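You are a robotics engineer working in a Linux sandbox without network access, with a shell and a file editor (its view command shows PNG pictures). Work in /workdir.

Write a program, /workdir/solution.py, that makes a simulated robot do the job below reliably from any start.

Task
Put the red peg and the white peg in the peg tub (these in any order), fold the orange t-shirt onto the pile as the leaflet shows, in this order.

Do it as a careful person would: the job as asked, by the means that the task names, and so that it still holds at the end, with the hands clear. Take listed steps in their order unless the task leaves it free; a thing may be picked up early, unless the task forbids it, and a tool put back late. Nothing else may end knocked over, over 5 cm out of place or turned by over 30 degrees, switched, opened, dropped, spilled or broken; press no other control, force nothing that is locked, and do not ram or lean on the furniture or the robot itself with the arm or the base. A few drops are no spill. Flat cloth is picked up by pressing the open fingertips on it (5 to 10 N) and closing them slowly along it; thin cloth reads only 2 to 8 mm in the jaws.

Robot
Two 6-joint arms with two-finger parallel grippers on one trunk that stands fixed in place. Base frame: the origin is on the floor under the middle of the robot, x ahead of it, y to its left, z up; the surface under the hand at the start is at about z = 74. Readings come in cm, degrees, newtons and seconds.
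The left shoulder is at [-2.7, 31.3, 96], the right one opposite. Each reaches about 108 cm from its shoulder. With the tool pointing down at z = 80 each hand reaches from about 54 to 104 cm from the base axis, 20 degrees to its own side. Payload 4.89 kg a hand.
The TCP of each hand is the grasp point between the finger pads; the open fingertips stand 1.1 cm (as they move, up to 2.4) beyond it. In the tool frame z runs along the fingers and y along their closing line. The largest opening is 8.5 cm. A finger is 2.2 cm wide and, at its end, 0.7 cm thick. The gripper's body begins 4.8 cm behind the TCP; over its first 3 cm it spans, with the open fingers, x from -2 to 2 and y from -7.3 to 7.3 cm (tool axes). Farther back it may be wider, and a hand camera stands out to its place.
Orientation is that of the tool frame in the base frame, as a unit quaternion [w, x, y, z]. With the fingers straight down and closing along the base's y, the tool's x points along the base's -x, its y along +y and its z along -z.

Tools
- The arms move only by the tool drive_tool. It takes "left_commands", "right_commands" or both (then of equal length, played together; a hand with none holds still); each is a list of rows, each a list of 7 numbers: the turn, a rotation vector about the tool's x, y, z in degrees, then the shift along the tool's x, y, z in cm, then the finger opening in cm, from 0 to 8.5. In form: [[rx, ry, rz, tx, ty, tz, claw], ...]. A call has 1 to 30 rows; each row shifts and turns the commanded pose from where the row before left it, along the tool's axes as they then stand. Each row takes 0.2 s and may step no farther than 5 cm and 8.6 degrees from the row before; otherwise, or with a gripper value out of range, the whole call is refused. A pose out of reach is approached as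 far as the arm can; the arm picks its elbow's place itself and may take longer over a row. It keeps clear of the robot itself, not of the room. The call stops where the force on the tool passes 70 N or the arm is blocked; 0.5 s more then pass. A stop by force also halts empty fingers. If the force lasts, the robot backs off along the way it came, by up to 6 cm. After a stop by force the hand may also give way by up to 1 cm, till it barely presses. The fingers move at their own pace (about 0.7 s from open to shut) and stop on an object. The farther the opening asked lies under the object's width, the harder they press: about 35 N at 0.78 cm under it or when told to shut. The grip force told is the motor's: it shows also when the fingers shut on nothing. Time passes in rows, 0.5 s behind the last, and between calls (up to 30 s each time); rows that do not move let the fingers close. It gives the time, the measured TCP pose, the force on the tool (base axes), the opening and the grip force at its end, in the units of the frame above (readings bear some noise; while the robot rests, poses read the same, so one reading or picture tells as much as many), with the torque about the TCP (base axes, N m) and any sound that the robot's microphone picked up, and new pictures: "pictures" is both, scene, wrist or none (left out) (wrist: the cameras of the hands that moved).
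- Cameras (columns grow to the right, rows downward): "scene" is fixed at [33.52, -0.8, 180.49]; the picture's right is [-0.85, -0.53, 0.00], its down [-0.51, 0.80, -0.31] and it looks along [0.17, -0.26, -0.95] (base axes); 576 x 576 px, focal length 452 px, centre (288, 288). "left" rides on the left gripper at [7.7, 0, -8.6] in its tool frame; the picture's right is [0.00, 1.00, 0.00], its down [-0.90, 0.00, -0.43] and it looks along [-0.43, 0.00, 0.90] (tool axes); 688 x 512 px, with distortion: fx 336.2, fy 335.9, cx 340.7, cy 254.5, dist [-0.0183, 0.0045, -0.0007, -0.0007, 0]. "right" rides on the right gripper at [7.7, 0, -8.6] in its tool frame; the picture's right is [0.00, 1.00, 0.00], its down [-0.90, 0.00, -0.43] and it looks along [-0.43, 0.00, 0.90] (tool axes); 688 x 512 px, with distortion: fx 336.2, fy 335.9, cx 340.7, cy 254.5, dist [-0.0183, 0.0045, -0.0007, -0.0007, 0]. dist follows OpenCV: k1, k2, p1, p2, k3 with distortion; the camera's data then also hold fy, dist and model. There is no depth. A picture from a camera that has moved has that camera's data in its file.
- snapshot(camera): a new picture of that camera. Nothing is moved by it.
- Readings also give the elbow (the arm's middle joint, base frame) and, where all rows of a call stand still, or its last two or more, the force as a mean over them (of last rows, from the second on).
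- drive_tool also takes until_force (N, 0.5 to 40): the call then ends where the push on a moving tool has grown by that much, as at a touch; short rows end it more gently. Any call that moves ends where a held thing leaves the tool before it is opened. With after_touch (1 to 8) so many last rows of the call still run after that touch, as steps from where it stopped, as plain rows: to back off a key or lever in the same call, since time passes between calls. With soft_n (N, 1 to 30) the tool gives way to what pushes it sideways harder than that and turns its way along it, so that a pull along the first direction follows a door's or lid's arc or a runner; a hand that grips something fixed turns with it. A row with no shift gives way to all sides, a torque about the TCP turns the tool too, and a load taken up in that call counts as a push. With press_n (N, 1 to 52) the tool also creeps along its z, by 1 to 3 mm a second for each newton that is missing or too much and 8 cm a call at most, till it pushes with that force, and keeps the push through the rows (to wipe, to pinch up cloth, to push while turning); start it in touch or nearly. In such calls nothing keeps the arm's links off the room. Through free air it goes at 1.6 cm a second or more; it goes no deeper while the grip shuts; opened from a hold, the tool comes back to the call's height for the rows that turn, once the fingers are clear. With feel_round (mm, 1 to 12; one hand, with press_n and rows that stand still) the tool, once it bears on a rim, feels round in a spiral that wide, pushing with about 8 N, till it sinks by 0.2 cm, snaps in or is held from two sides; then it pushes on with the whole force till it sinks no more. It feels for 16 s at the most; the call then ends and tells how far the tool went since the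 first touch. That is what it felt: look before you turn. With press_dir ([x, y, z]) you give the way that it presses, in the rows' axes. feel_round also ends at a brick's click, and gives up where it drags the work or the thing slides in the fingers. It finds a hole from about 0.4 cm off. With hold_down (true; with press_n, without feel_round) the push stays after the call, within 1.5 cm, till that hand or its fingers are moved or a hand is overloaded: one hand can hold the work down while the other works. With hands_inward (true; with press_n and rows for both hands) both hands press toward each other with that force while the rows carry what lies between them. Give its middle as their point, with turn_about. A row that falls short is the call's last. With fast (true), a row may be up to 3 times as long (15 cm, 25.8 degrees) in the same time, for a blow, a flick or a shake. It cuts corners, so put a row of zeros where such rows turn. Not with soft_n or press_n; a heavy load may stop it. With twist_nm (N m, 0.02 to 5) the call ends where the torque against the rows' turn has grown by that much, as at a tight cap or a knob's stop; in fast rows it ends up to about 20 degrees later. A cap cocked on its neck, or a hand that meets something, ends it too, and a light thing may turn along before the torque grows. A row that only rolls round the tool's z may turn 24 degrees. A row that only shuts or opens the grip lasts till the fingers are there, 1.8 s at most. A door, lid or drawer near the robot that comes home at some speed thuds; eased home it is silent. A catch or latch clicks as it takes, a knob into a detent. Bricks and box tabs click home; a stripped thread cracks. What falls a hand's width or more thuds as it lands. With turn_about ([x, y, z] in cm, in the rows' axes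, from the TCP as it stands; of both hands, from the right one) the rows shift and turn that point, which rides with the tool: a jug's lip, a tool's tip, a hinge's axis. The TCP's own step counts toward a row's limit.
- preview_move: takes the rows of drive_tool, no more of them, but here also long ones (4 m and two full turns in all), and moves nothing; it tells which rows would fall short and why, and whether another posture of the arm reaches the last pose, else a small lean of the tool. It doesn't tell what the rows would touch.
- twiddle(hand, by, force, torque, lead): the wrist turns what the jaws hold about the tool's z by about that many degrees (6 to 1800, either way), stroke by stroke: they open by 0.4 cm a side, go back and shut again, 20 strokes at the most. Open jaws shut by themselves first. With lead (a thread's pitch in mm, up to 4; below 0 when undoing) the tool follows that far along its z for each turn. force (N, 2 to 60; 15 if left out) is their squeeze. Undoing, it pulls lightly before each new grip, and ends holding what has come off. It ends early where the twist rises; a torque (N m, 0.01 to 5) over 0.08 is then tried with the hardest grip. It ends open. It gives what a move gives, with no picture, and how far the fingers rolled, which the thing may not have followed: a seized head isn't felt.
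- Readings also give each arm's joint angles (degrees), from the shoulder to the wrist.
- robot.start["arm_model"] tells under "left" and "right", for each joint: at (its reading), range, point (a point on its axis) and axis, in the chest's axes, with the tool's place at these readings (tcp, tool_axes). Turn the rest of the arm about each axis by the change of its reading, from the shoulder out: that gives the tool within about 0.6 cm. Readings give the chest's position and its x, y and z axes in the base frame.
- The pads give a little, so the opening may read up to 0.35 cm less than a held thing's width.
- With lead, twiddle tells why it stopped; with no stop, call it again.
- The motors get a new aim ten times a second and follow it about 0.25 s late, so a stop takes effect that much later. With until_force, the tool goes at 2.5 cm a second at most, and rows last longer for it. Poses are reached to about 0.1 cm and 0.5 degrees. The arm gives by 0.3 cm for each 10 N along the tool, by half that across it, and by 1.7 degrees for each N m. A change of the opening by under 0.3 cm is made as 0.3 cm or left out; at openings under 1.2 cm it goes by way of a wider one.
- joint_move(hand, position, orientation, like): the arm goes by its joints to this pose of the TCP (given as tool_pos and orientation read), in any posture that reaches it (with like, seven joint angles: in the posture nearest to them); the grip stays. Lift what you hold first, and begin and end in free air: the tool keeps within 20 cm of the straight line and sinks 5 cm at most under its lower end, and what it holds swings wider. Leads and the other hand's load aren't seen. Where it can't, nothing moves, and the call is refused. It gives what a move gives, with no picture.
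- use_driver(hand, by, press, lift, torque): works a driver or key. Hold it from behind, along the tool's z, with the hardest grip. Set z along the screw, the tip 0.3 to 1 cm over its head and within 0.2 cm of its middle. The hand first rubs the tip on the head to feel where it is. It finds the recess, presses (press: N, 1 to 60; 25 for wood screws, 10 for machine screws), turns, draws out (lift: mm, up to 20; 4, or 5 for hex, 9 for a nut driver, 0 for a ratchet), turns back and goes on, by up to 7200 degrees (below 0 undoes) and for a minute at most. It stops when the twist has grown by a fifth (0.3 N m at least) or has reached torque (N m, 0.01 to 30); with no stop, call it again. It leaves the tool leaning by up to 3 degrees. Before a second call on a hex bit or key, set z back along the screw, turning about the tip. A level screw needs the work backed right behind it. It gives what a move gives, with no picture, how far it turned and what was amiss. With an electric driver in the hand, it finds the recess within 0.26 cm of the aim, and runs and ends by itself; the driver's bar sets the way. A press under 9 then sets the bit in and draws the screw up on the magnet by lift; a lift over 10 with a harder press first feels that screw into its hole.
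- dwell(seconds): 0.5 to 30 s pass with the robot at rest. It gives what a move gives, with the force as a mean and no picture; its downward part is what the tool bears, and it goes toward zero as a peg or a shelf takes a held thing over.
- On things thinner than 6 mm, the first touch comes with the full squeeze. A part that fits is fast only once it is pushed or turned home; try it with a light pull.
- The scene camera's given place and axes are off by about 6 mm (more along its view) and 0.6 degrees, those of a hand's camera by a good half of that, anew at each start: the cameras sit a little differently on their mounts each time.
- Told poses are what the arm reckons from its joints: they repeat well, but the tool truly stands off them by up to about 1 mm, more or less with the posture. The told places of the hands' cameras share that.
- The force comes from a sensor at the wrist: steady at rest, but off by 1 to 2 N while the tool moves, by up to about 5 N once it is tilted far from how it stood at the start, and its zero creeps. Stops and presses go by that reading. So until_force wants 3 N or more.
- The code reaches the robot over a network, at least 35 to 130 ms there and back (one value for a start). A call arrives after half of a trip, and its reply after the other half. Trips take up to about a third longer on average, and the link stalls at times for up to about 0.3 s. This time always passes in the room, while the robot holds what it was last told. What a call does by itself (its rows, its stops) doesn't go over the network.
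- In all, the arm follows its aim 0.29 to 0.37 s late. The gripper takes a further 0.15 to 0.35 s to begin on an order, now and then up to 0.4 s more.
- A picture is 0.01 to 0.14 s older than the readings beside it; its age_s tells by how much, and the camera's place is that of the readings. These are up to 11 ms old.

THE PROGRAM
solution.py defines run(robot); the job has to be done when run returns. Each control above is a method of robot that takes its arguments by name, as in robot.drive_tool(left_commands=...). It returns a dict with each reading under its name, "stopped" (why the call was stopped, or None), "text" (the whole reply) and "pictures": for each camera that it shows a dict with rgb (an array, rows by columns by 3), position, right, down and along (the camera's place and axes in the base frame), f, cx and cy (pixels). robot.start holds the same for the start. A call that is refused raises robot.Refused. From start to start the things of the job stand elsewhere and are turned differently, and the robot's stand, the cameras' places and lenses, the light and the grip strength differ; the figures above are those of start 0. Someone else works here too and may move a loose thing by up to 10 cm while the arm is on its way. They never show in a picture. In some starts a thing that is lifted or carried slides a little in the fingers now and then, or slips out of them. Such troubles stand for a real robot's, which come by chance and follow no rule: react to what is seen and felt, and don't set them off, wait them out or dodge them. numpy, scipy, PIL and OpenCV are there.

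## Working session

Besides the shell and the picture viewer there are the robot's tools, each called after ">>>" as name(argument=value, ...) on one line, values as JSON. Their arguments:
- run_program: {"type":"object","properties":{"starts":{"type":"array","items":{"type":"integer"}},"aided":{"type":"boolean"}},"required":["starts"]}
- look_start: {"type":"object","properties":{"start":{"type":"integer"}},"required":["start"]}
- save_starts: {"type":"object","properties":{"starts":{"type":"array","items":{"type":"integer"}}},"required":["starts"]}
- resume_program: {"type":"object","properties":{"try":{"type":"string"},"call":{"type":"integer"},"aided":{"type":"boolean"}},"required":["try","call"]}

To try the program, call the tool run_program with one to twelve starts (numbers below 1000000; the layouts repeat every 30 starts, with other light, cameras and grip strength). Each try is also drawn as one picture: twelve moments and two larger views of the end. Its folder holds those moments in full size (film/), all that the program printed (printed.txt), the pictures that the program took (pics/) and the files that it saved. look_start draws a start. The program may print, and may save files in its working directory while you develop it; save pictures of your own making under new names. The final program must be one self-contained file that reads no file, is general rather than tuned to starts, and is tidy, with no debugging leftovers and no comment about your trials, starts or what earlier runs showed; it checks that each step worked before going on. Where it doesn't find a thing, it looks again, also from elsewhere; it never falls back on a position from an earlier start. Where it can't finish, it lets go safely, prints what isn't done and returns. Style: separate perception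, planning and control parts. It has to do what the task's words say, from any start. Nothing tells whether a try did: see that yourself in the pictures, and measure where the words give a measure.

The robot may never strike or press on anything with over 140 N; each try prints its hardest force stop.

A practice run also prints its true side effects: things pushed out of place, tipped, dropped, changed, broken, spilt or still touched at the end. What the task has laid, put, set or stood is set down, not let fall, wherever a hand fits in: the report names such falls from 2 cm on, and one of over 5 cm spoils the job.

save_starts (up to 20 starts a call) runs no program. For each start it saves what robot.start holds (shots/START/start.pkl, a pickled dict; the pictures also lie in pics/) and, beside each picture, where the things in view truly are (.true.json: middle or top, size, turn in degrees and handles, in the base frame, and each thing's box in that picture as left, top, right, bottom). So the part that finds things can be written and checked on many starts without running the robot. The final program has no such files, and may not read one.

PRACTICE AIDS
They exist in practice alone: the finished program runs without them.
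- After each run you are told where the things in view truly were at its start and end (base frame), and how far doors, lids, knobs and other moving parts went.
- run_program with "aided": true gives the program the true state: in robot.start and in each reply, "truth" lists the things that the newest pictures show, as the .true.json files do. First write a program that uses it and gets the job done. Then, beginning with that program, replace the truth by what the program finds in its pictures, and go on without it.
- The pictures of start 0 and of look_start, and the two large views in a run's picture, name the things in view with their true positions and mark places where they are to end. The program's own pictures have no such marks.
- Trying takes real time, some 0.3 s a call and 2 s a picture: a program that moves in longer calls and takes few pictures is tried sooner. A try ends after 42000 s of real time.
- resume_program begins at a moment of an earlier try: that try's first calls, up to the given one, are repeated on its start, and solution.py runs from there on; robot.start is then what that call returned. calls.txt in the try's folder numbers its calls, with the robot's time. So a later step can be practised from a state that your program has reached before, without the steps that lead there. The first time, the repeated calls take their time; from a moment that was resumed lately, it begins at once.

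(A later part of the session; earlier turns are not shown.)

View /tmp/s.png

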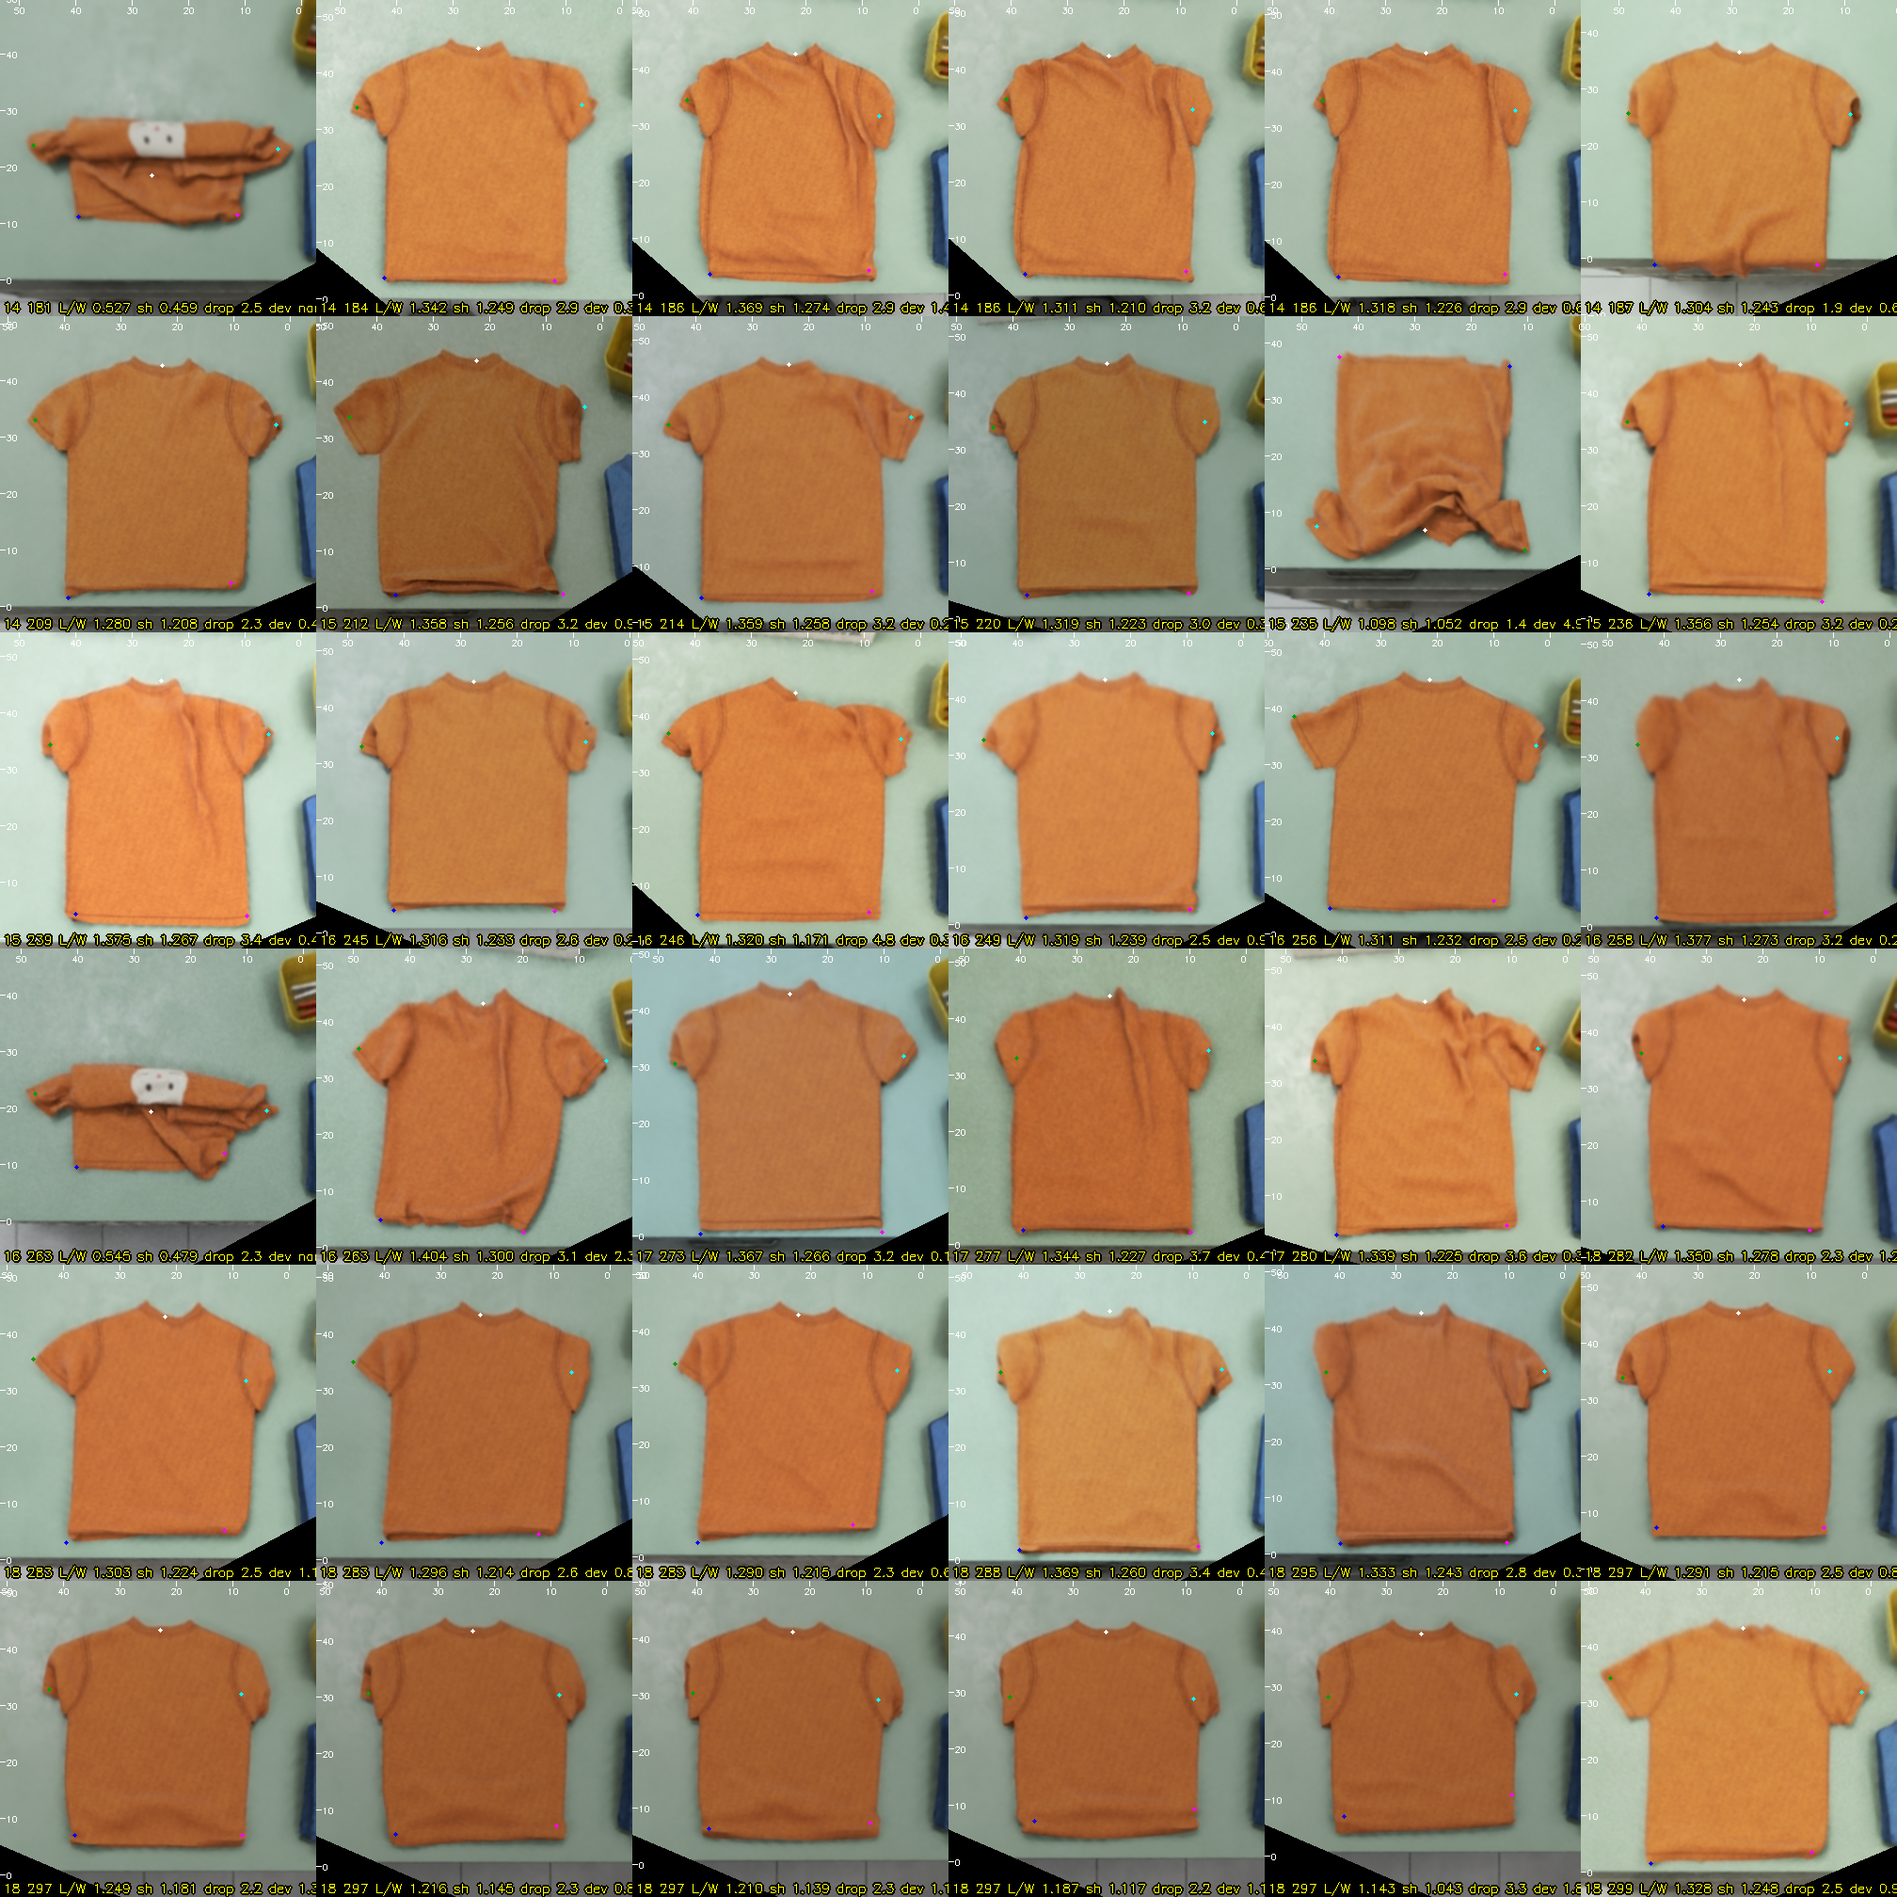

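```bash
cd /workdir; ls src dev old; wc -l src/*; cat src/10_geometry.py src/20_perception.py
```

```text
dev:
arm.py
base.py
carry.py
chain.py
chain2.py
col.py
e1.py
e2.py
e3.py
e4.py
e5.py
e6.py
ed.py
instr.py
layouts.pkl
layouts.py
lib.py
mk.sh
mock0.py
mock1.py
mock2.py
mockall.sh
ortho.py
py
sheet.py
t_layout.py
var.py

old:
solution_009.py
src_009
src_010
src_011
src_012
src_013
src_014
src_015
src_016
src_017
src_018

src:
10_geometry.py
20_perception.py
30_routes.py
35_moves.py
40_control.py
50_job.py
  181 src/10_geometry.py
  406 src/20_perception.py
  268 src/30_routes.py
  279 src/35_moves.py
  145 src/40_control.py
  407 src/50_job.py
 1686 total
import re
from collections import namedtuple
from dataclasses import dataclass, replace
from itertools import product

import cv2
import numpy as np
from scipy.ndimage import convolve1d
from scipy.spatial.distance import cdist
from scipy.spatial.transform import Rotation

# Lengths are in cm and angles in degrees. Work is planned in the table's frame:
# a runs inward from its near edge, b to the left, h up from its top.

HANDS = ('left', 'right')
SIDE = {'left': 1, 'right': -1}
TABLE_Z = 74.0
UP = np.array([0., 0., 1.])


class Trouble(Exception):
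    """A step could not be planned or did not work."""


# ---------------------------------------------------------------- geometry

def unit(v):
    v = np.asarray(v, float)
    return v / np.linalg.norm(v, axis=-1, keepdims=True)


def heading(v):
    return float(np.degrees(np.arctan2(v[1], v[0])))


def towards(angle):
    return np.array([np.cos(np.radians(angle)), np.sin(np.radians(angle))])


def wrap(angle, period=360):
    return (angle + period / 2) % period - period / 2


@dataclass
class Frame:
    """A level frame: its origin and the heading of its first axis."""
    origin: np.ndarray
    angle: float

    @property
    def axes(self):
        return np.array([towards(self.angle), towards(self.angle + 90)])

    def local(self, points):
        return (np.asarray(points, float) - self.origin) @ self.axes.T

    def outer(self, points):
        return self.origin + np.asarray(points, float) @ self.axes

    def moved(self, shift):
        return Frame(self.origin + shift, self.angle)

    def direction(self, v):
        """A direction of the robot's base frame in this frame."""
        return np.append(self.axes @ np.asarray(v[:2], float), v[2])

    def place(self, p):
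        """A point of the robot's base frame in this frame, with its height over the table."""
        return np.append(self.local(p[:2]), p[2] - TABLE_Z)


@dataclass
class Box:
    """Something that stands on the table: its middle and heading, half its length and width, its height."""
    frame: Frame
    half: np.ndarray
    height: float

    @property
    def corners(self):
        return self.frame.outer(np.array([[1, 1], [1, -1], [-1, -1], [-1, 1]]) * self.half)

    def distance(self, points):
        return np.linalg.norm(np.maximum(0, np.abs(self.frame.local(points)) - self.half), axis=-1)


# ---------------------------------------------------------------- arm model
# A spot is [a, b, h, yaw, lean_a, lean_b]: where the fingertips are, the heading of the
# tool's -x (its camera is behind) and the way and angle by which the fingers lean.

FINGER_TIP = 2.4
FINGER_HALF_WIDTH = 1.1
HAND_CAMERA = np.array([7.7, 0., -8.6])
UPPER_ARM, FOREARM, WRIST_SIDE, WRIST_LINK, TOOL_LENGTH = 42.5, 39.2, 13.4, 10.0, 24.2
LONGEST, SHORTEST, MOST_ROLL, MOST_RISE = 80.8, 20.0, 163.0, 120.0
EASY_SPAN, FAST_SPAN = 78.0, 73.0
TRUNK_FRONT, TRUNK_TOP = 18.0, 11.0
# Spheres that cover the gripper: centre in tool axes, and radius.
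TOOL_SPHERES = np.array([[0, 0, -26, 4.6], [0, 0, -20, 4.3], [0, 0, -15, 4.3], [0, 0, -10.5, 4.2],
                         [7.3, 0, -10, 2.9], [0, 4.4, -6, 2.2], [0, -4.4, -6, 2.2], [0, 0, -6, 2.2],
                         [0, 0, -2, 2.0], [0, 0, 1, 2.0]])
UPPER_SPHERES, FINGER_SPHERES = 13, 2


def tool_poses(spots):
    """TCP positions and orientations of spots."""
    spots = np.atleast_2d(spots)
    yaw = np.radians(spots[:, 3])
    c, s, o = np.cos(yaw), np.sin(yaw), np.zeros(len(spots))
    down = np.array([[-c, -s, o], [-s, c, o], [o, o, o - 1]]).transpose(2, 0, 1)
    lean = Rotation.from_rotvec(np.stack([spots[:, 5], -spots[:, 4], o], 1), degrees=True)
    turn = lean.as_matrix() @ down
    clear = FINGER_HALF_WIDTH * np.abs(turn[:, 2, :1])
    return spots[:, :3] - FINGER_TIP * turn[:, :, 2] + clear * UP, turn


def spot_of(position, turn, yaw_near):
    """The spot of a TCP pose, with the yaw that is nearest to yaw_near."""
    along = turn[:, 2]
    level = np.hypot(*along[:2])
    lean = along[:2] / max(level, 1e-9) * np.degrees(np.arctan2(level, -along[2]))
    upright = Rotation.from_rotvec([-lean[1], lean[0], 0], degrees=True).as_matrix() @ turn
    yaw = yaw_near + wrap(heading(-upright[:, 0]) - yaw_near)
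    tip = position + FINGER_TIP * along - FINGER_HALF_WIDTH * abs(turn[2, 0]) * UP
    return np.array([*tip, yaw, *lean])


class Arm:
    """Reach and bulk of one arm, in the given frame."""

    def __init__(self, hand, frame):
        self.side = SIDE[hand]
        self.frame = frame
        self.base = frame.place([6.0, 42.0 * self.side, 96.0])
        self.ahead = -frame.angle

    def bearing(self, point):
        return self.ahead + wrap(heading(np.asarray(point[:2]) - self.base[:2]) - self.ahead)

    def distance(self, point):
        return float(np.linalg.norm(np.asarray(point[:2]) - self.base[:2]))

    def rest(self, outward):
        bearing = self.ahead + outward * self.side
        return np.array([*(self.base[:2] + 52 * towards(bearing)), 38, bearing, 0, 0])

    def posture(self, spots, easy=EASY_SPAN):
        """For each spot: how hard it is on the arm (inf if out of reach), and spheres over the arm."""
        spots = np.atleast_2d(spots)
        tcp, turn = tool_poses(spots)
        wrist3 = tcp - TOOL_LENGTH * turn[:, :, 2]
        out = wrist3 - self.base
        radius = np.hypot(out[:, 0], out[:, 1])
        swing = np.arctan2(out[:, 1], out[:, 0]) + self.side * np.arcsin(np.minimum(1, WRIST_SIDE / radius))
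        forward = np.stack([np.cos(swing), np.sin(swing), 0 * swing], 1)
        left = np.cross(UP, forward)
        wrist2 = wrist3 - WRIST_LINK * unit(np.cross(turn[:, :, 2], left))
        wrist1 = wrist2 + self.side * WRIST_SIDE * left
        span = np.linalg.norm(wrist1 - self.base, axis=1)
        rise = np.arctan2(wrist1[:, 2] - self.base[2], ((wrist1 - self.base) * forward).sum(1)) + np.arccos(
            np.clip((UPPER_ARM ** 2 + span ** 2 - FOREARM ** 2) / (2 * UPPER_ARM * span), -1, 1))
        elbow = self.base + UPPER_ARM * (forward * np.cos(rise)[:, None] + UP * np.sin(rise)[:, None])
        link = (wrist3 - wrist2) / WRIST_LINK
        roll = np.degrees(np.arctan2((turn[:, :, 0] * np.cross(turn[:, :, 2], link)).sum(1),
                                     -(turn[:, :, 0] * link).sum(1)))
        wound = spots[:, 3] - self.ahead - wrap(np.degrees(swing) - self.ahead)
        fine = ((span < LONGEST) & (span > SHORTEST) & (radius > 22) & (rise < np.radians(MOST_RISE))
                & (np.abs(roll) < MOST_ROLL) & (np.abs(wound) < 215) & ((np.abs(wound) < 120) | (wound * roll > 0)))
        strain = (np.maximum(0, span - easy) / 1.5) ** 2 + (np.maximum(0, 28 - np.minimum(span, radius)) / 5) ** 2

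        inner = -self.side * 13.8 * left
        links = [(self.base + inner, self.base + 0 * inner, 2, 10.5), (self.base + inner, elbow + inner, 4, 7.5),
                 (elbow, wrist1, 7, 4.4), (wrist1, wrist2, 3, 4.6), (wrist2, (wrist2 + wrist3) / 2, 2, 4.6)]
        centres = [p + (q - p) * t for p, q, count, _ in links for t in np.linspace(0, 1, count)]
        centres += [tcp + turn @ sphere[:3] for sphere in TOOL_SPHERES]
        centres = np.stack(centres, 1)
        radii = np.array([size for _, _, count, size in links for _ in range(count)] + list(TOOL_SPHERES[:, 3]))
        off_trunk = np.hypot(np.maximum(0, self.frame.outer(centres[:, :, :2])[:, :, 0] - TRUNK_FRONT),
                             np.maximum(0, centres[:, :, 2] - TRUNK_TOP))
        fine &= (off_trunk > radii)[:, UPPER_SPHERES:].all(1)
        return np.where(fine, strain, np.inf), centres, radii


# ---------------------------------------------------------------- perception: maps and masks

PIXEL = 0.2
FINGER_ROW = 298
# Ranges of hue, and the least saturation and brightness.
Colour = namedtuple('Colour', 'low high saturation brightness')
ORANGE, YELLOW = Colour(10, 43, 0.40, 0.12), Colour(39, 70, 0.42, 0.2)
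BLUE, RED = Colour(204, 232, 0.30, 0.08), Colour(-22, 9, 0.42, 0.15)


def disc(radius):
    size = 2 * int(round(radius / PIXEL)) + 1
    return cv2.getStructuringElement(cv2.MORPH_ELLIPSE, (size, size))


def morph(mask, how, radius):
    return cv2.morphologyEx(mask.astype(np.uint8), how, disc(radius)) > 0


def filled(mask):
    outlines = cv2.findContours(mask.astype(np.uint8), cv2.RETR_EXTERNAL, cv2.CHAIN_APPROX_NONE)[0]
    return cv2.drawContours(np.zeros(mask.shape, np.uint8), outlines, -1, 1, -1) > 0


def area(mask):
    return np.count_nonzero(mask) * PIXEL ** 2


def hull(points):
    return cv2.convexHull(np.float32(points))[:, 0].astype(float)


class TopView:
    """A picture redrawn as a map of the level plane at some height over the table."""

    def __init__(self, picture, centre, half, height):
        steps = np.arange(half, -half, -PIXEL)
        self.grid = np.stack(np.meshgrid(centre[0] + steps, centre[1] + steps, indexing='ij'), -1)
        rays = np.dstack([self.grid, np.full(self.grid.shape[:2], height)]) - picture['position']
        depth = np.maximum(rays @ picture['along'], 1e-3)
        x, y = rays @ picture['right'] / depth, rays @ picture['down'] / depth
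        k1, k2, p1, p2, k3 = picture.get('dist', (0,) * 5)
        r2 = np.minimum(x * x + y * y, 4)
        gain = 1 + r2 * (k1 + r2 * (k2 + r2 * k3))
        column = picture['cx'] + picture['f'] * (x * gain + 2 * p1 * x * y + p2 * (r2 + 2 * x * x))
        row = picture['cy'] + picture.get('fy', picture['f']) * (y * gain + p1 * (r2 + 2 * y * y) + 2 * p2 * x * y)
        rows, columns = picture['rgb'].shape[:2]
        self.seen = ((r2 < 4) & (column >= 0) & (column <= columns - 1) & (row >= 0)
                     & (row <= (FINGER_ROW if picture['on_hand'] else rows - 1)))
        rgb = cv2.remap(picture['rgb'], np.float32(column), np.float32(row), cv2.INTER_LINEAR,
                        borderMode=cv2.BORDER_REPLICATE)
        self.rgb = cv2.GaussianBlur(np.float32(rgb) / 255, (0, 0), 0.7)
        self.hue, self.saturation, self.brightness = cv2.split(cv2.cvtColor(self.rgb, cv2.COLOR_RGB2HSV))

    def shows(self, colour):
        return (self.seen & ((self.hue - colour.low) % 360 < colour.high - colour.low)
                & (self.saturation > colour.saturation) & (self.brightness > colour.brightness))

    def shirt_colour(self):
        """The shirt's orange in this picture: the brighter that is, the nearer it comes to the tub's yellow."""
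        mask = self.patch(ORANGE, 120)
        hue = 0 if mask is None else np.median(self.hue[mask & self.shows(ORANGE)])
        return ORANGE._replace(high=max(36, hue + 8))

    def white_marks(self):
        """From 0 to 1: how much paler each point is than what lies round it."""
        pale = np.uint8(255 * self.rgb.min(-1))
        ground = cv2.medianBlur(pale, len(disc(3.2)))
        return np.clip((np.float32(pale) - ground) / (0.2 * np.percentile(pale[self.seen], 98) + 1), 0, 1)

    def patch(self, colour, least):
        """The mask of a patch of a colour with its holes filled: a large one near the middle of the map.
        None if there is none of at least so many square cm."""
        mask = filled(morph(morph(self.shows(colour), cv2.MORPH_CLOSE, 0.4), cv2.MORPH_OPEN, 0.4))
        _, labels, stats, middles = cv2.connectedComponentsWithStats(mask.astype(np.uint8))
        areas = stats[1:, cv2.CC_STAT_AREA] * PIXEL ** 2
        off = np.linalg.norm(middles[1:] - len(mask) / 2, axis=1) / len(mask)
        merit = np.where(areas >= least, np.minimum(areas, 4 * least) / (1 + (4 * off) ** 2), 0)
        return labels == 1 + merit.argmax() if merit.any() else None

    def whole(self, mask):
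        """Whether a thing lies all within what the picture shows."""
        unseen = ~self.seen
        unseen[[0, -1]] = unseen[:, [0, -1]] = True
        return not (morph(mask, cv2.MORPH_DILATE, 0.4) & unseen).any()

    def match(self, evidence, outline, angles, reach):
        """The frame, within reach of the map's middle, in which an outline best holds the evidence
        and has none round about it; and how well it does so, from 0 to 1."""
        size = int((np.linalg.norm(outline, axis=1).max() + 1.2) / PIXEL)
        seen = np.float32(self.seen)
        evidence = np.float32(evidence) * seen
        allowed = np.linalg.norm(self.grid - self.grid.mean((0, 1)), axis=-1) < reach
        best = (None, -1.0)
        for angle in angles:
            corners = (size - Frame(0, angle).outer(outline) / PIXEL)[:, ::-1]
            inside = cv2.fillPoly(np.zeros((2 * size + 1,) * 2, np.uint8), [np.int32(corners * 16)], 1, shift=4)
            round_about = morph(inside, cv2.MORPH_DILATE, 1.0) & ~morph(inside, cv2.MORPH_DILATE, 0.2)
            means = []
            for zone in np.float32([inside, round_about]):
                total, shown = (cv2.filter2D(image, -1, zone / zone.sum(), borderType=cv2.BORDER_CONSTANT)[allowed]
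                                for image in (evidence, seen))
                means.append(total / np.maximum(shown, max(0.1, 0.6 * shown.max())))
            score = means[0] - means[1]
            if score.max() > best[1]:
                best = (Frame(self.grid[allowed][score.argmax()], float(angle)), float(score.max()))
        return best


# ---------------------------------------------------------------- perception: the things

PILE_HEIGHT, TUB_HEIGHT, TUB_FLOOR, PEG_HEIGHT = 4.2, 5.0, 0.4, 1.6
PEG_OUTLINE = np.array([(4.2, 0.3), (3.2, 0.65), (0, 0.75), (-4.2, 1.0), (-4.2, 0.65), (-0.8, 0.2), (-0.8, -0.2),
                        (-4.2, -0.65), (-4.2, -1.0), (0, -0.75), (3.2, -0.65), (4.2, -0.3)])


def find_layout(picture):
    """From the scene camera: the middles of the pile and of the heap, and a frame on the table's edge."""
    view = TopView(picture, (50, -10), 75, 3.0)
    masks = [view.patch(colour, 120) for colour in (BLUE, view.shirt_colour())]
    if any(mask is None for mask in masks):
        return None
    pile, heap = (view.grid[mask].mean(0) for mask in masks)
    frame = table_frame(picture, pile, round(heading(heap - pile)) - 90, 25, (9, 24))
    return frame and (pile, heap, frame)


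def table_frame(picture, pile, angle, spread, distances):
    """A frame on the table's near edge, at one of some distances in front of the pile:
    the sharpest straight step from the grey floor or the dark front to the top."""
    view = TopView(picture, Frame(pile, angle).outer([0, 15]), 48, 0.0)
    red, green, blue = cv2.split(view.rgb)
    greenness = (green - (red + blue) / 2) / (red + green + blue + 0.05)
    bare = view.seen & (np.abs(Frame(pile, angle).local(view.grid) - [15, 20]) < [16, 12]).all(-1)
    if not bare.any():
        return None
    likeness = np.clip(np.minimum(1 + (greenness - np.median(greenness[bare])) / 0.025,
                                  (green / np.median(green[bare]) - 0.5) / 0.25), 0, 1)
    likeness[~view.seen] = np.nan
    inward = np.arange(-distances[1] - 1, 1 - distances[0], PIXEL)
    band = np.stack(np.meshgrid(inward, np.arange(-18, 50, 0.5), indexing='ij'), -1)
    best = (0.35, None)
    for trial in angle + np.arange(-spread, spread + 0.1, 0.5):
        cells = np.float32(view.grid[0, 0] - Frame(pile, trial).outer(band)) / PIXEL
        strip = cv2.remap(likeness, cells[..., 1], cells[..., 0], cv2.INTER_NEAREST, borderValue=np.nan)
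        steps = convolve1d(strip, np.repeat([1, -1], 5) / 5, axis=0, mode='constant', cval=np.nan)
        score = np.nansum(steps, 1) / np.maximum(np.isfinite(steps).sum(1), 50)
        if score.max() > best[0]:
            best = (score.max(), Frame(Frame(pile, trial).outer([inward[score.argmax()] + PIXEL / 2, 10]), trial))
    return best[1]


def upright_box(points, angle, height):
    """The box round some points whose sides follow their outline, headed within 45 degrees of angle."""
    outline = hull(points)
    edges = np.roll(outline, -1, 0) - outline
    lengths, headings = np.linalg.norm(edges, axis=1), np.array([heading(edge) for edge in edges])
    angle += wrap(cv2.minAreaRect(np.float32(points))[2] - angle, 90)
    for _ in range(3):
        off = wrap(headings - angle, 90)
        angle += np.average(off, weights=lengths * (np.abs(off) < 8) + 1e-6)
    low, high = np.percentile(Frame(0, angle).local(points), [0.1, 99.9], axis=0)
    return Box(Frame(Frame(0, angle).outer((low + high) / 2), angle), (high - low) / 2 + PIXEL / 2, height)


def find_box(picture, near, colour, least, height):
    view = TopView(picture, near, 28, height)
    mask = view.patch(colour, least)
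    return upright_box(view.grid[mask], 0.0, height) if mask is not None and view.whole(mask) else None


def find_pile(picture, near):
    """The pile's box, with its rounded edges, which lie in shade."""
    pile = find_box(picture, near, BLUE, 150, PILE_HEIGHT)
    return pile and replace(pile, half=pile.half + [0.8, 0.55])


def find_tub(picture, near):
    """The tub's box, headed along its length."""
    tub = find_box(picture, near, YELLOW, 80, TUB_HEIGHT)
    if tub and tub.half[1] > tub.half[0]:
        return Box(Frame(tub.frame.origin, tub.frame.angle + 90), tub.half[::-1], tub.height)
    return tub


def tub_shift(picture, tub):
    """How far the tub stands from where it was, by a picture that shows a part of it."""
    view = TopView(picture, tub.frame.origin, 22, tub.height)
    mask = view.patch(YELLOW, 25)
    if mask is None:
        return None
    frame, score = view.match(mask, tub.frame.local(tub.corners), tub.frame.angle + np.arange(-45, 46, 5), 12)
    return frame.origin - tub.frame.origin if score > 0.6 else None


def find_peg(picture, colour, near, reach, floor, angles=range(0, 360, 8)):
    """The frame of a peg that lies on a level floor, within reach of a point."""
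    view = TopView(picture, near, reach + 6, floor + 0.8 * PEG_HEIGHT)
    if not view.seen.any():
        return None
    evidence = view.shows(RED) if colour == 'red' else view.white_marks() * (view.saturation < 0.4)
    frame, _ = view.match(evidence, PEG_OUTLINE, angles, reach)
    frame, score = view.match(evidence, PEG_OUTLINE, frame.angle + np.arange(-6, 7, 2), reach)
    return frame if score > 0.45 else None


def peg_in_tub(picture, colour, tub):
    view = TopView(picture, tub.frame.origin, 12, TUB_FLOOR + PEG_HEIGHT)
    white = view.seen & (view.saturation < 0.38) & (view.brightness > 0.25)
    inside = morph(filled(morph(view.shows(YELLOW), cv2.MORPH_CLOSE, 1.4)), cv2.MORPH_ERODE, 0.6)
    return area((view.shows(RED) if colour == 'red' else white) & inside) > 3.5


# ---------------------------------------------------------------- perception: the shirt

def find_shirt(picture, near, height):
    """The points that the shirt covers, if it is all in view."""
    view = TopView(picture, near, 38, height)
    mask = view.patch(view.shirt_colour(), 150)
    return view.grid[mask] if mask is not None and view.whole(mask) else None


def shows_print(view, mask):
    pale = morph(mask, cv2.MORPH_ERODE, 1.6) & (view.saturation < 0.3)
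    return area(morph(pale, cv2.MORPH_OPEN, 0.6)) > 15


def find_print(picture, near):
    """Whether the print shows on the spread shirt; None if the shirt doesn't."""
    view = TopView(picture, near, 38, 0.4)
    mask = view.patch(view.shirt_colour(), 150)
    return None if mask is None else shows_print(view, mask)


def find_packet(picture, near, height):
    """The points that the folded shirt covers, and whether its print shows."""
    view = TopView(picture, near, 38, height)
    mask = view.patch(view.shirt_colour(), 150)
    if mask is None or not view.whole(mask):
        return None
    mask = cv2.fillConvexPoly(np.zeros(mask.shape, np.uint8), cv2.convexHull(cv2.findNonZero(np.uint8(mask))), 1) > 0
    return view.grid[mask], shows_print(view, mask)


def common(points, others):
    return points[np.isin(points @ [1, 1j], others @ [1, 1j])]


def extreme(points, direction):
    """The middle of the few points that lie farthest in a direction."""
    along = points @ unit(direction)
    return points[along > along.max() - 0.25].mean(0)


def extents(points, axis, stations):
    """The least and the greatest other coordinate of the points at each station along an axis."""
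    rows = [points[np.abs(points[:, axis] - station) < 0.3, 1 - axis] for station in stations]
    return np.array([(row.min(), row.max()) if len(row) else (np.nan, np.nan) for row in rows]).T


def straight_line(x, y):
    """The slope and offset of the line that most of the points follow."""
    x, y = x[np.isfinite(y)], y[np.isfinite(y)]
    if len(x) < 8:
        raise Trouble('the shirt has no straight side')
    line = np.polyfit(x, y, 1)
    for scale in (1.0, 0.5, 0.3, 0.3):
        line = np.polyfit(x, y, 1, w=1 / (1 + ((y - np.polyval(line, x)) / scale) ** 2))
    return line


def is_heap(points):
    return np.ptp(points[:, 1]) < 35 and len(points) * PIXEL ** 2 < 1000


def sleeve_ends(points):
    """The two ends of a heap's longest diameter, the left one first."""
    outline = hull(points)
    gaps = cdist(outline, outline)
    return sorted(outline[list(np.unravel_index(gaps.argmax(), gaps.shape))], key=lambda p: -p[1])


class Outline:
    """The shirt seen from above, in a frame that runs from the middle of its near end along its middle line.
    Its sides are straight for so far from that end. With a guide, only one side is: the one that follows
    this line (slope, offset) in the frame."""

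    def __init__(self, points, angle, straight, guide=None):
        self.frame = Frame(points.mean(0), angle)
        for _ in range(4):
            local = self.frame.local(points)
            near = np.percentile(local[:, 0], 2) - 0.5
            stations = np.arange(near + 3, min(near + straight, local[:, 0].max() - 4), 0.5)
            right, left = extents(local, 0, stations)
            if guide is None:
                middle = (left + right) / 2
            else:
                middle = (left if guide[1] > 0 else right) - np.polyval(guide, stations - near)
            slope, offset = straight_line(stations, middle)
            self.frame = Frame(self.frame.outer([near, offset + slope * near]),
                               self.frame.angle + np.degrees(np.arctan(slope)))
        self.width = float(np.nanmedian(left - right))
        near_end = extents(self.frame.local(points), 1, np.arange(-7, 7.1, 0.5))[0]
        self.frame.origin = self.frame.outer([np.nanmedian(near_end), 0])
        self.points = self.frame.local(points)
        self.length = float(self.points[:, 0].max())

    @property
    def middle(self):
        return Frame(self.frame.outer([self.length / 2, 0]), self.frame.angle)

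    def head_for_neck(self):
        """Turns the frame towards the neck, which lies between the middle line and the middle of the collar's tips."""
        stations = np.arange(-9, 9.1, 0.25)
        far = np.nan_to_num(extents(self.points, 1, stations)[1], nan=self.length - 4)
        middles, halves = np.meshgrid(np.arange(-2.5, 2.6, 0.1), np.arange(3.9, 4.9, 0.3))
        peaks = 0
        for side in (1, -1):
            inside, tip, outside = (np.interp(middles + side * (halves + step), stations, far) for step in (-2, 0, 1.6))
            peaks = peaks + tip - (inside + np.maximum(outside, tip - 1.6)) / 2
        neck = 0.55 * np.average(middles, weights=np.exp(6 * (peaks - peaks.max()))) - 0.2
        turn = heading([self.length, neck])
        self.frame, self.points = Frame(self.frame.origin, self.frame.angle + turn), Frame(0, turn).local(self.points)
        return self

    def corner(self, side):
        """A corner of the near end: where its line meets that of the side."""
        edge = side * np.nanmedian(self.edge(side, np.arange(1.5, 4.6, 0.5)))
        return np.array([np.nanmedian(extents(self.points, 1, edge - side * np.arange(1, 3.1, 0.5))[0]), edge])

    def edge(self, side, stations):
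        """How far a side lies from the middle line at some distances from the near end."""
        return side * extents(self.points, 0, stations)[int(side > 0)]

    def side_line(self, side):
        stations = np.arange(3, 22.5, 0.5)
        return straight_line(stations, side * self.edge(side, stations))

    def collar_tips(self, side):
        """Two points of the far end, so far to the left and to the right of the collar's middle."""
        across = self.points[:, 1]
        tips = [extreme(self.points[np.abs(across - station) < 2.2], (1, 0)) for station in (side, -side)]
        middle = np.clip((tips[0][1] + tips[1][1]) / 2, -1.2, 1.2)
        return np.array([[tips[0][0], middle + side], [tips[1][0], middle - side]])

    def lies_open(self, slack):
        """Whether the body is spread with both shoulders out and its sides straight, whatever the sleeves do."""
        shoulders = extents(self.points, 1, np.array([-0.3, -0.2, 0.2, 0.3]) * self.width)[1]
        sides = extents(self.points, 0, np.arange(2, 0.6 * self.width))
        return bool(self.length > 1.3 * self.width - slack and shoulders.min() > 1.22 * self.width - 2 * slack
                    and np.abs(np.abs(sides) - self.width / 2).max() < 1.3 + slack)


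def left_behind(picture, sweep, floor):
    """How many square cm of the shirt lie where a finger has swept. The frame is at the pinch and heads outward."""
    view = TopView(dict(picture, on_hand=False), sweep.origin, 9, floor + 0.1)
    swept = (np.abs(sweep.local(view.grid) - [4.8, 0]) < [2.4, 3.0]).all(-1)
    return area(morph(view.shows(ORANGE), cv2.MORPH_OPEN, 0.2) & swept)


def side_edges(view, mask, frame, stations):
    """Where the cloth ends to the right and to the left of a frame's first axis, about some stations along it;
    nan where that is hidden or out of the picture."""
    local = frame.local(view.grid)
    bare = view.seen & ~mask & (view.brightness > 0.25 * np.median(view.brightness[mask]))
    found = ([], [])
    for station in stations:
        row = np.abs(local[..., 0] - station) < 0.75 * PIXEL
        cloth, beside = local[row & mask, 1], local[row & bare, 1]
        for side, edges in zip((-1, 1), found) if len(cloth) > 20 else ():
            edge = (side * cloth).max()
            if np.count_nonzero(np.abs(side * beside - edge - 0.6) < 0.6) > 3:
                edges.append(side * edge)
    return np.array([np.median(edges) if len(edges) > 2 else np.nan for edges in found])


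def close_view(picture, centre, height):
    """A map from a hand that holds the shirt, and the shirt's mask in it; None if it shows too little of the shirt."""
    view = TopView(dict(picture, on_hand=False), centre, 20, height)
    mask = morph(morph(view.shows(view.shirt_colour()), cv2.MORPH_CLOSE, 0.4), cv2.MORPH_OPEN, 0.4)
    return (view, mask) if area(mask) > 40 else None


def strip_width(picture, line):
    """How wide the shirt is about the origin of a frame that runs along it; nan if the picture doesn't show that."""
    found = close_view(picture, line.origin, 0.9)
    return np.ptp(side_edges(*found, line, np.arange(-6, 6.1, 0.5))) if found else np.nan


def collar_shift(pictures, collar):
    """How far the collar end of the shirt lies from a frame on its tips, by pictures taken while the hem is held up.
    None if they don't show it."""
    views = [TopView(dict(picture, on_hand=False), collar.outer([-4, 0]), 20, 0.6) for picture in pictures]
    shown = [view.shows(view.shirt_colour()) for view in views]
    local = collar.local(views[0].grid)
    mask = morph(np.any(shown, 0), cv2.MORPH_OPEN, 0.4) & (np.abs(local + [3, 0]) < [9, 17]).all(-1)
    if area(mask) < 80:
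        return None
    points = local[mask]
    right, left = extents(points, 0, points[:, 0].max() - np.arange(5, 8.1, 0.5))
    middle = np.nanmedian(left + right) / 2
    tips = [points[side * (points[:, 1] - middle) > 2, 0].max(initial=-np.inf) for side in (1, -1)]
    shift = np.array([np.mean(tips), middle])
    return shift @ collar.axes if abs(tips[0] - tips[1]) < 3.5 and np.abs(shift).max() < 5 else None
```

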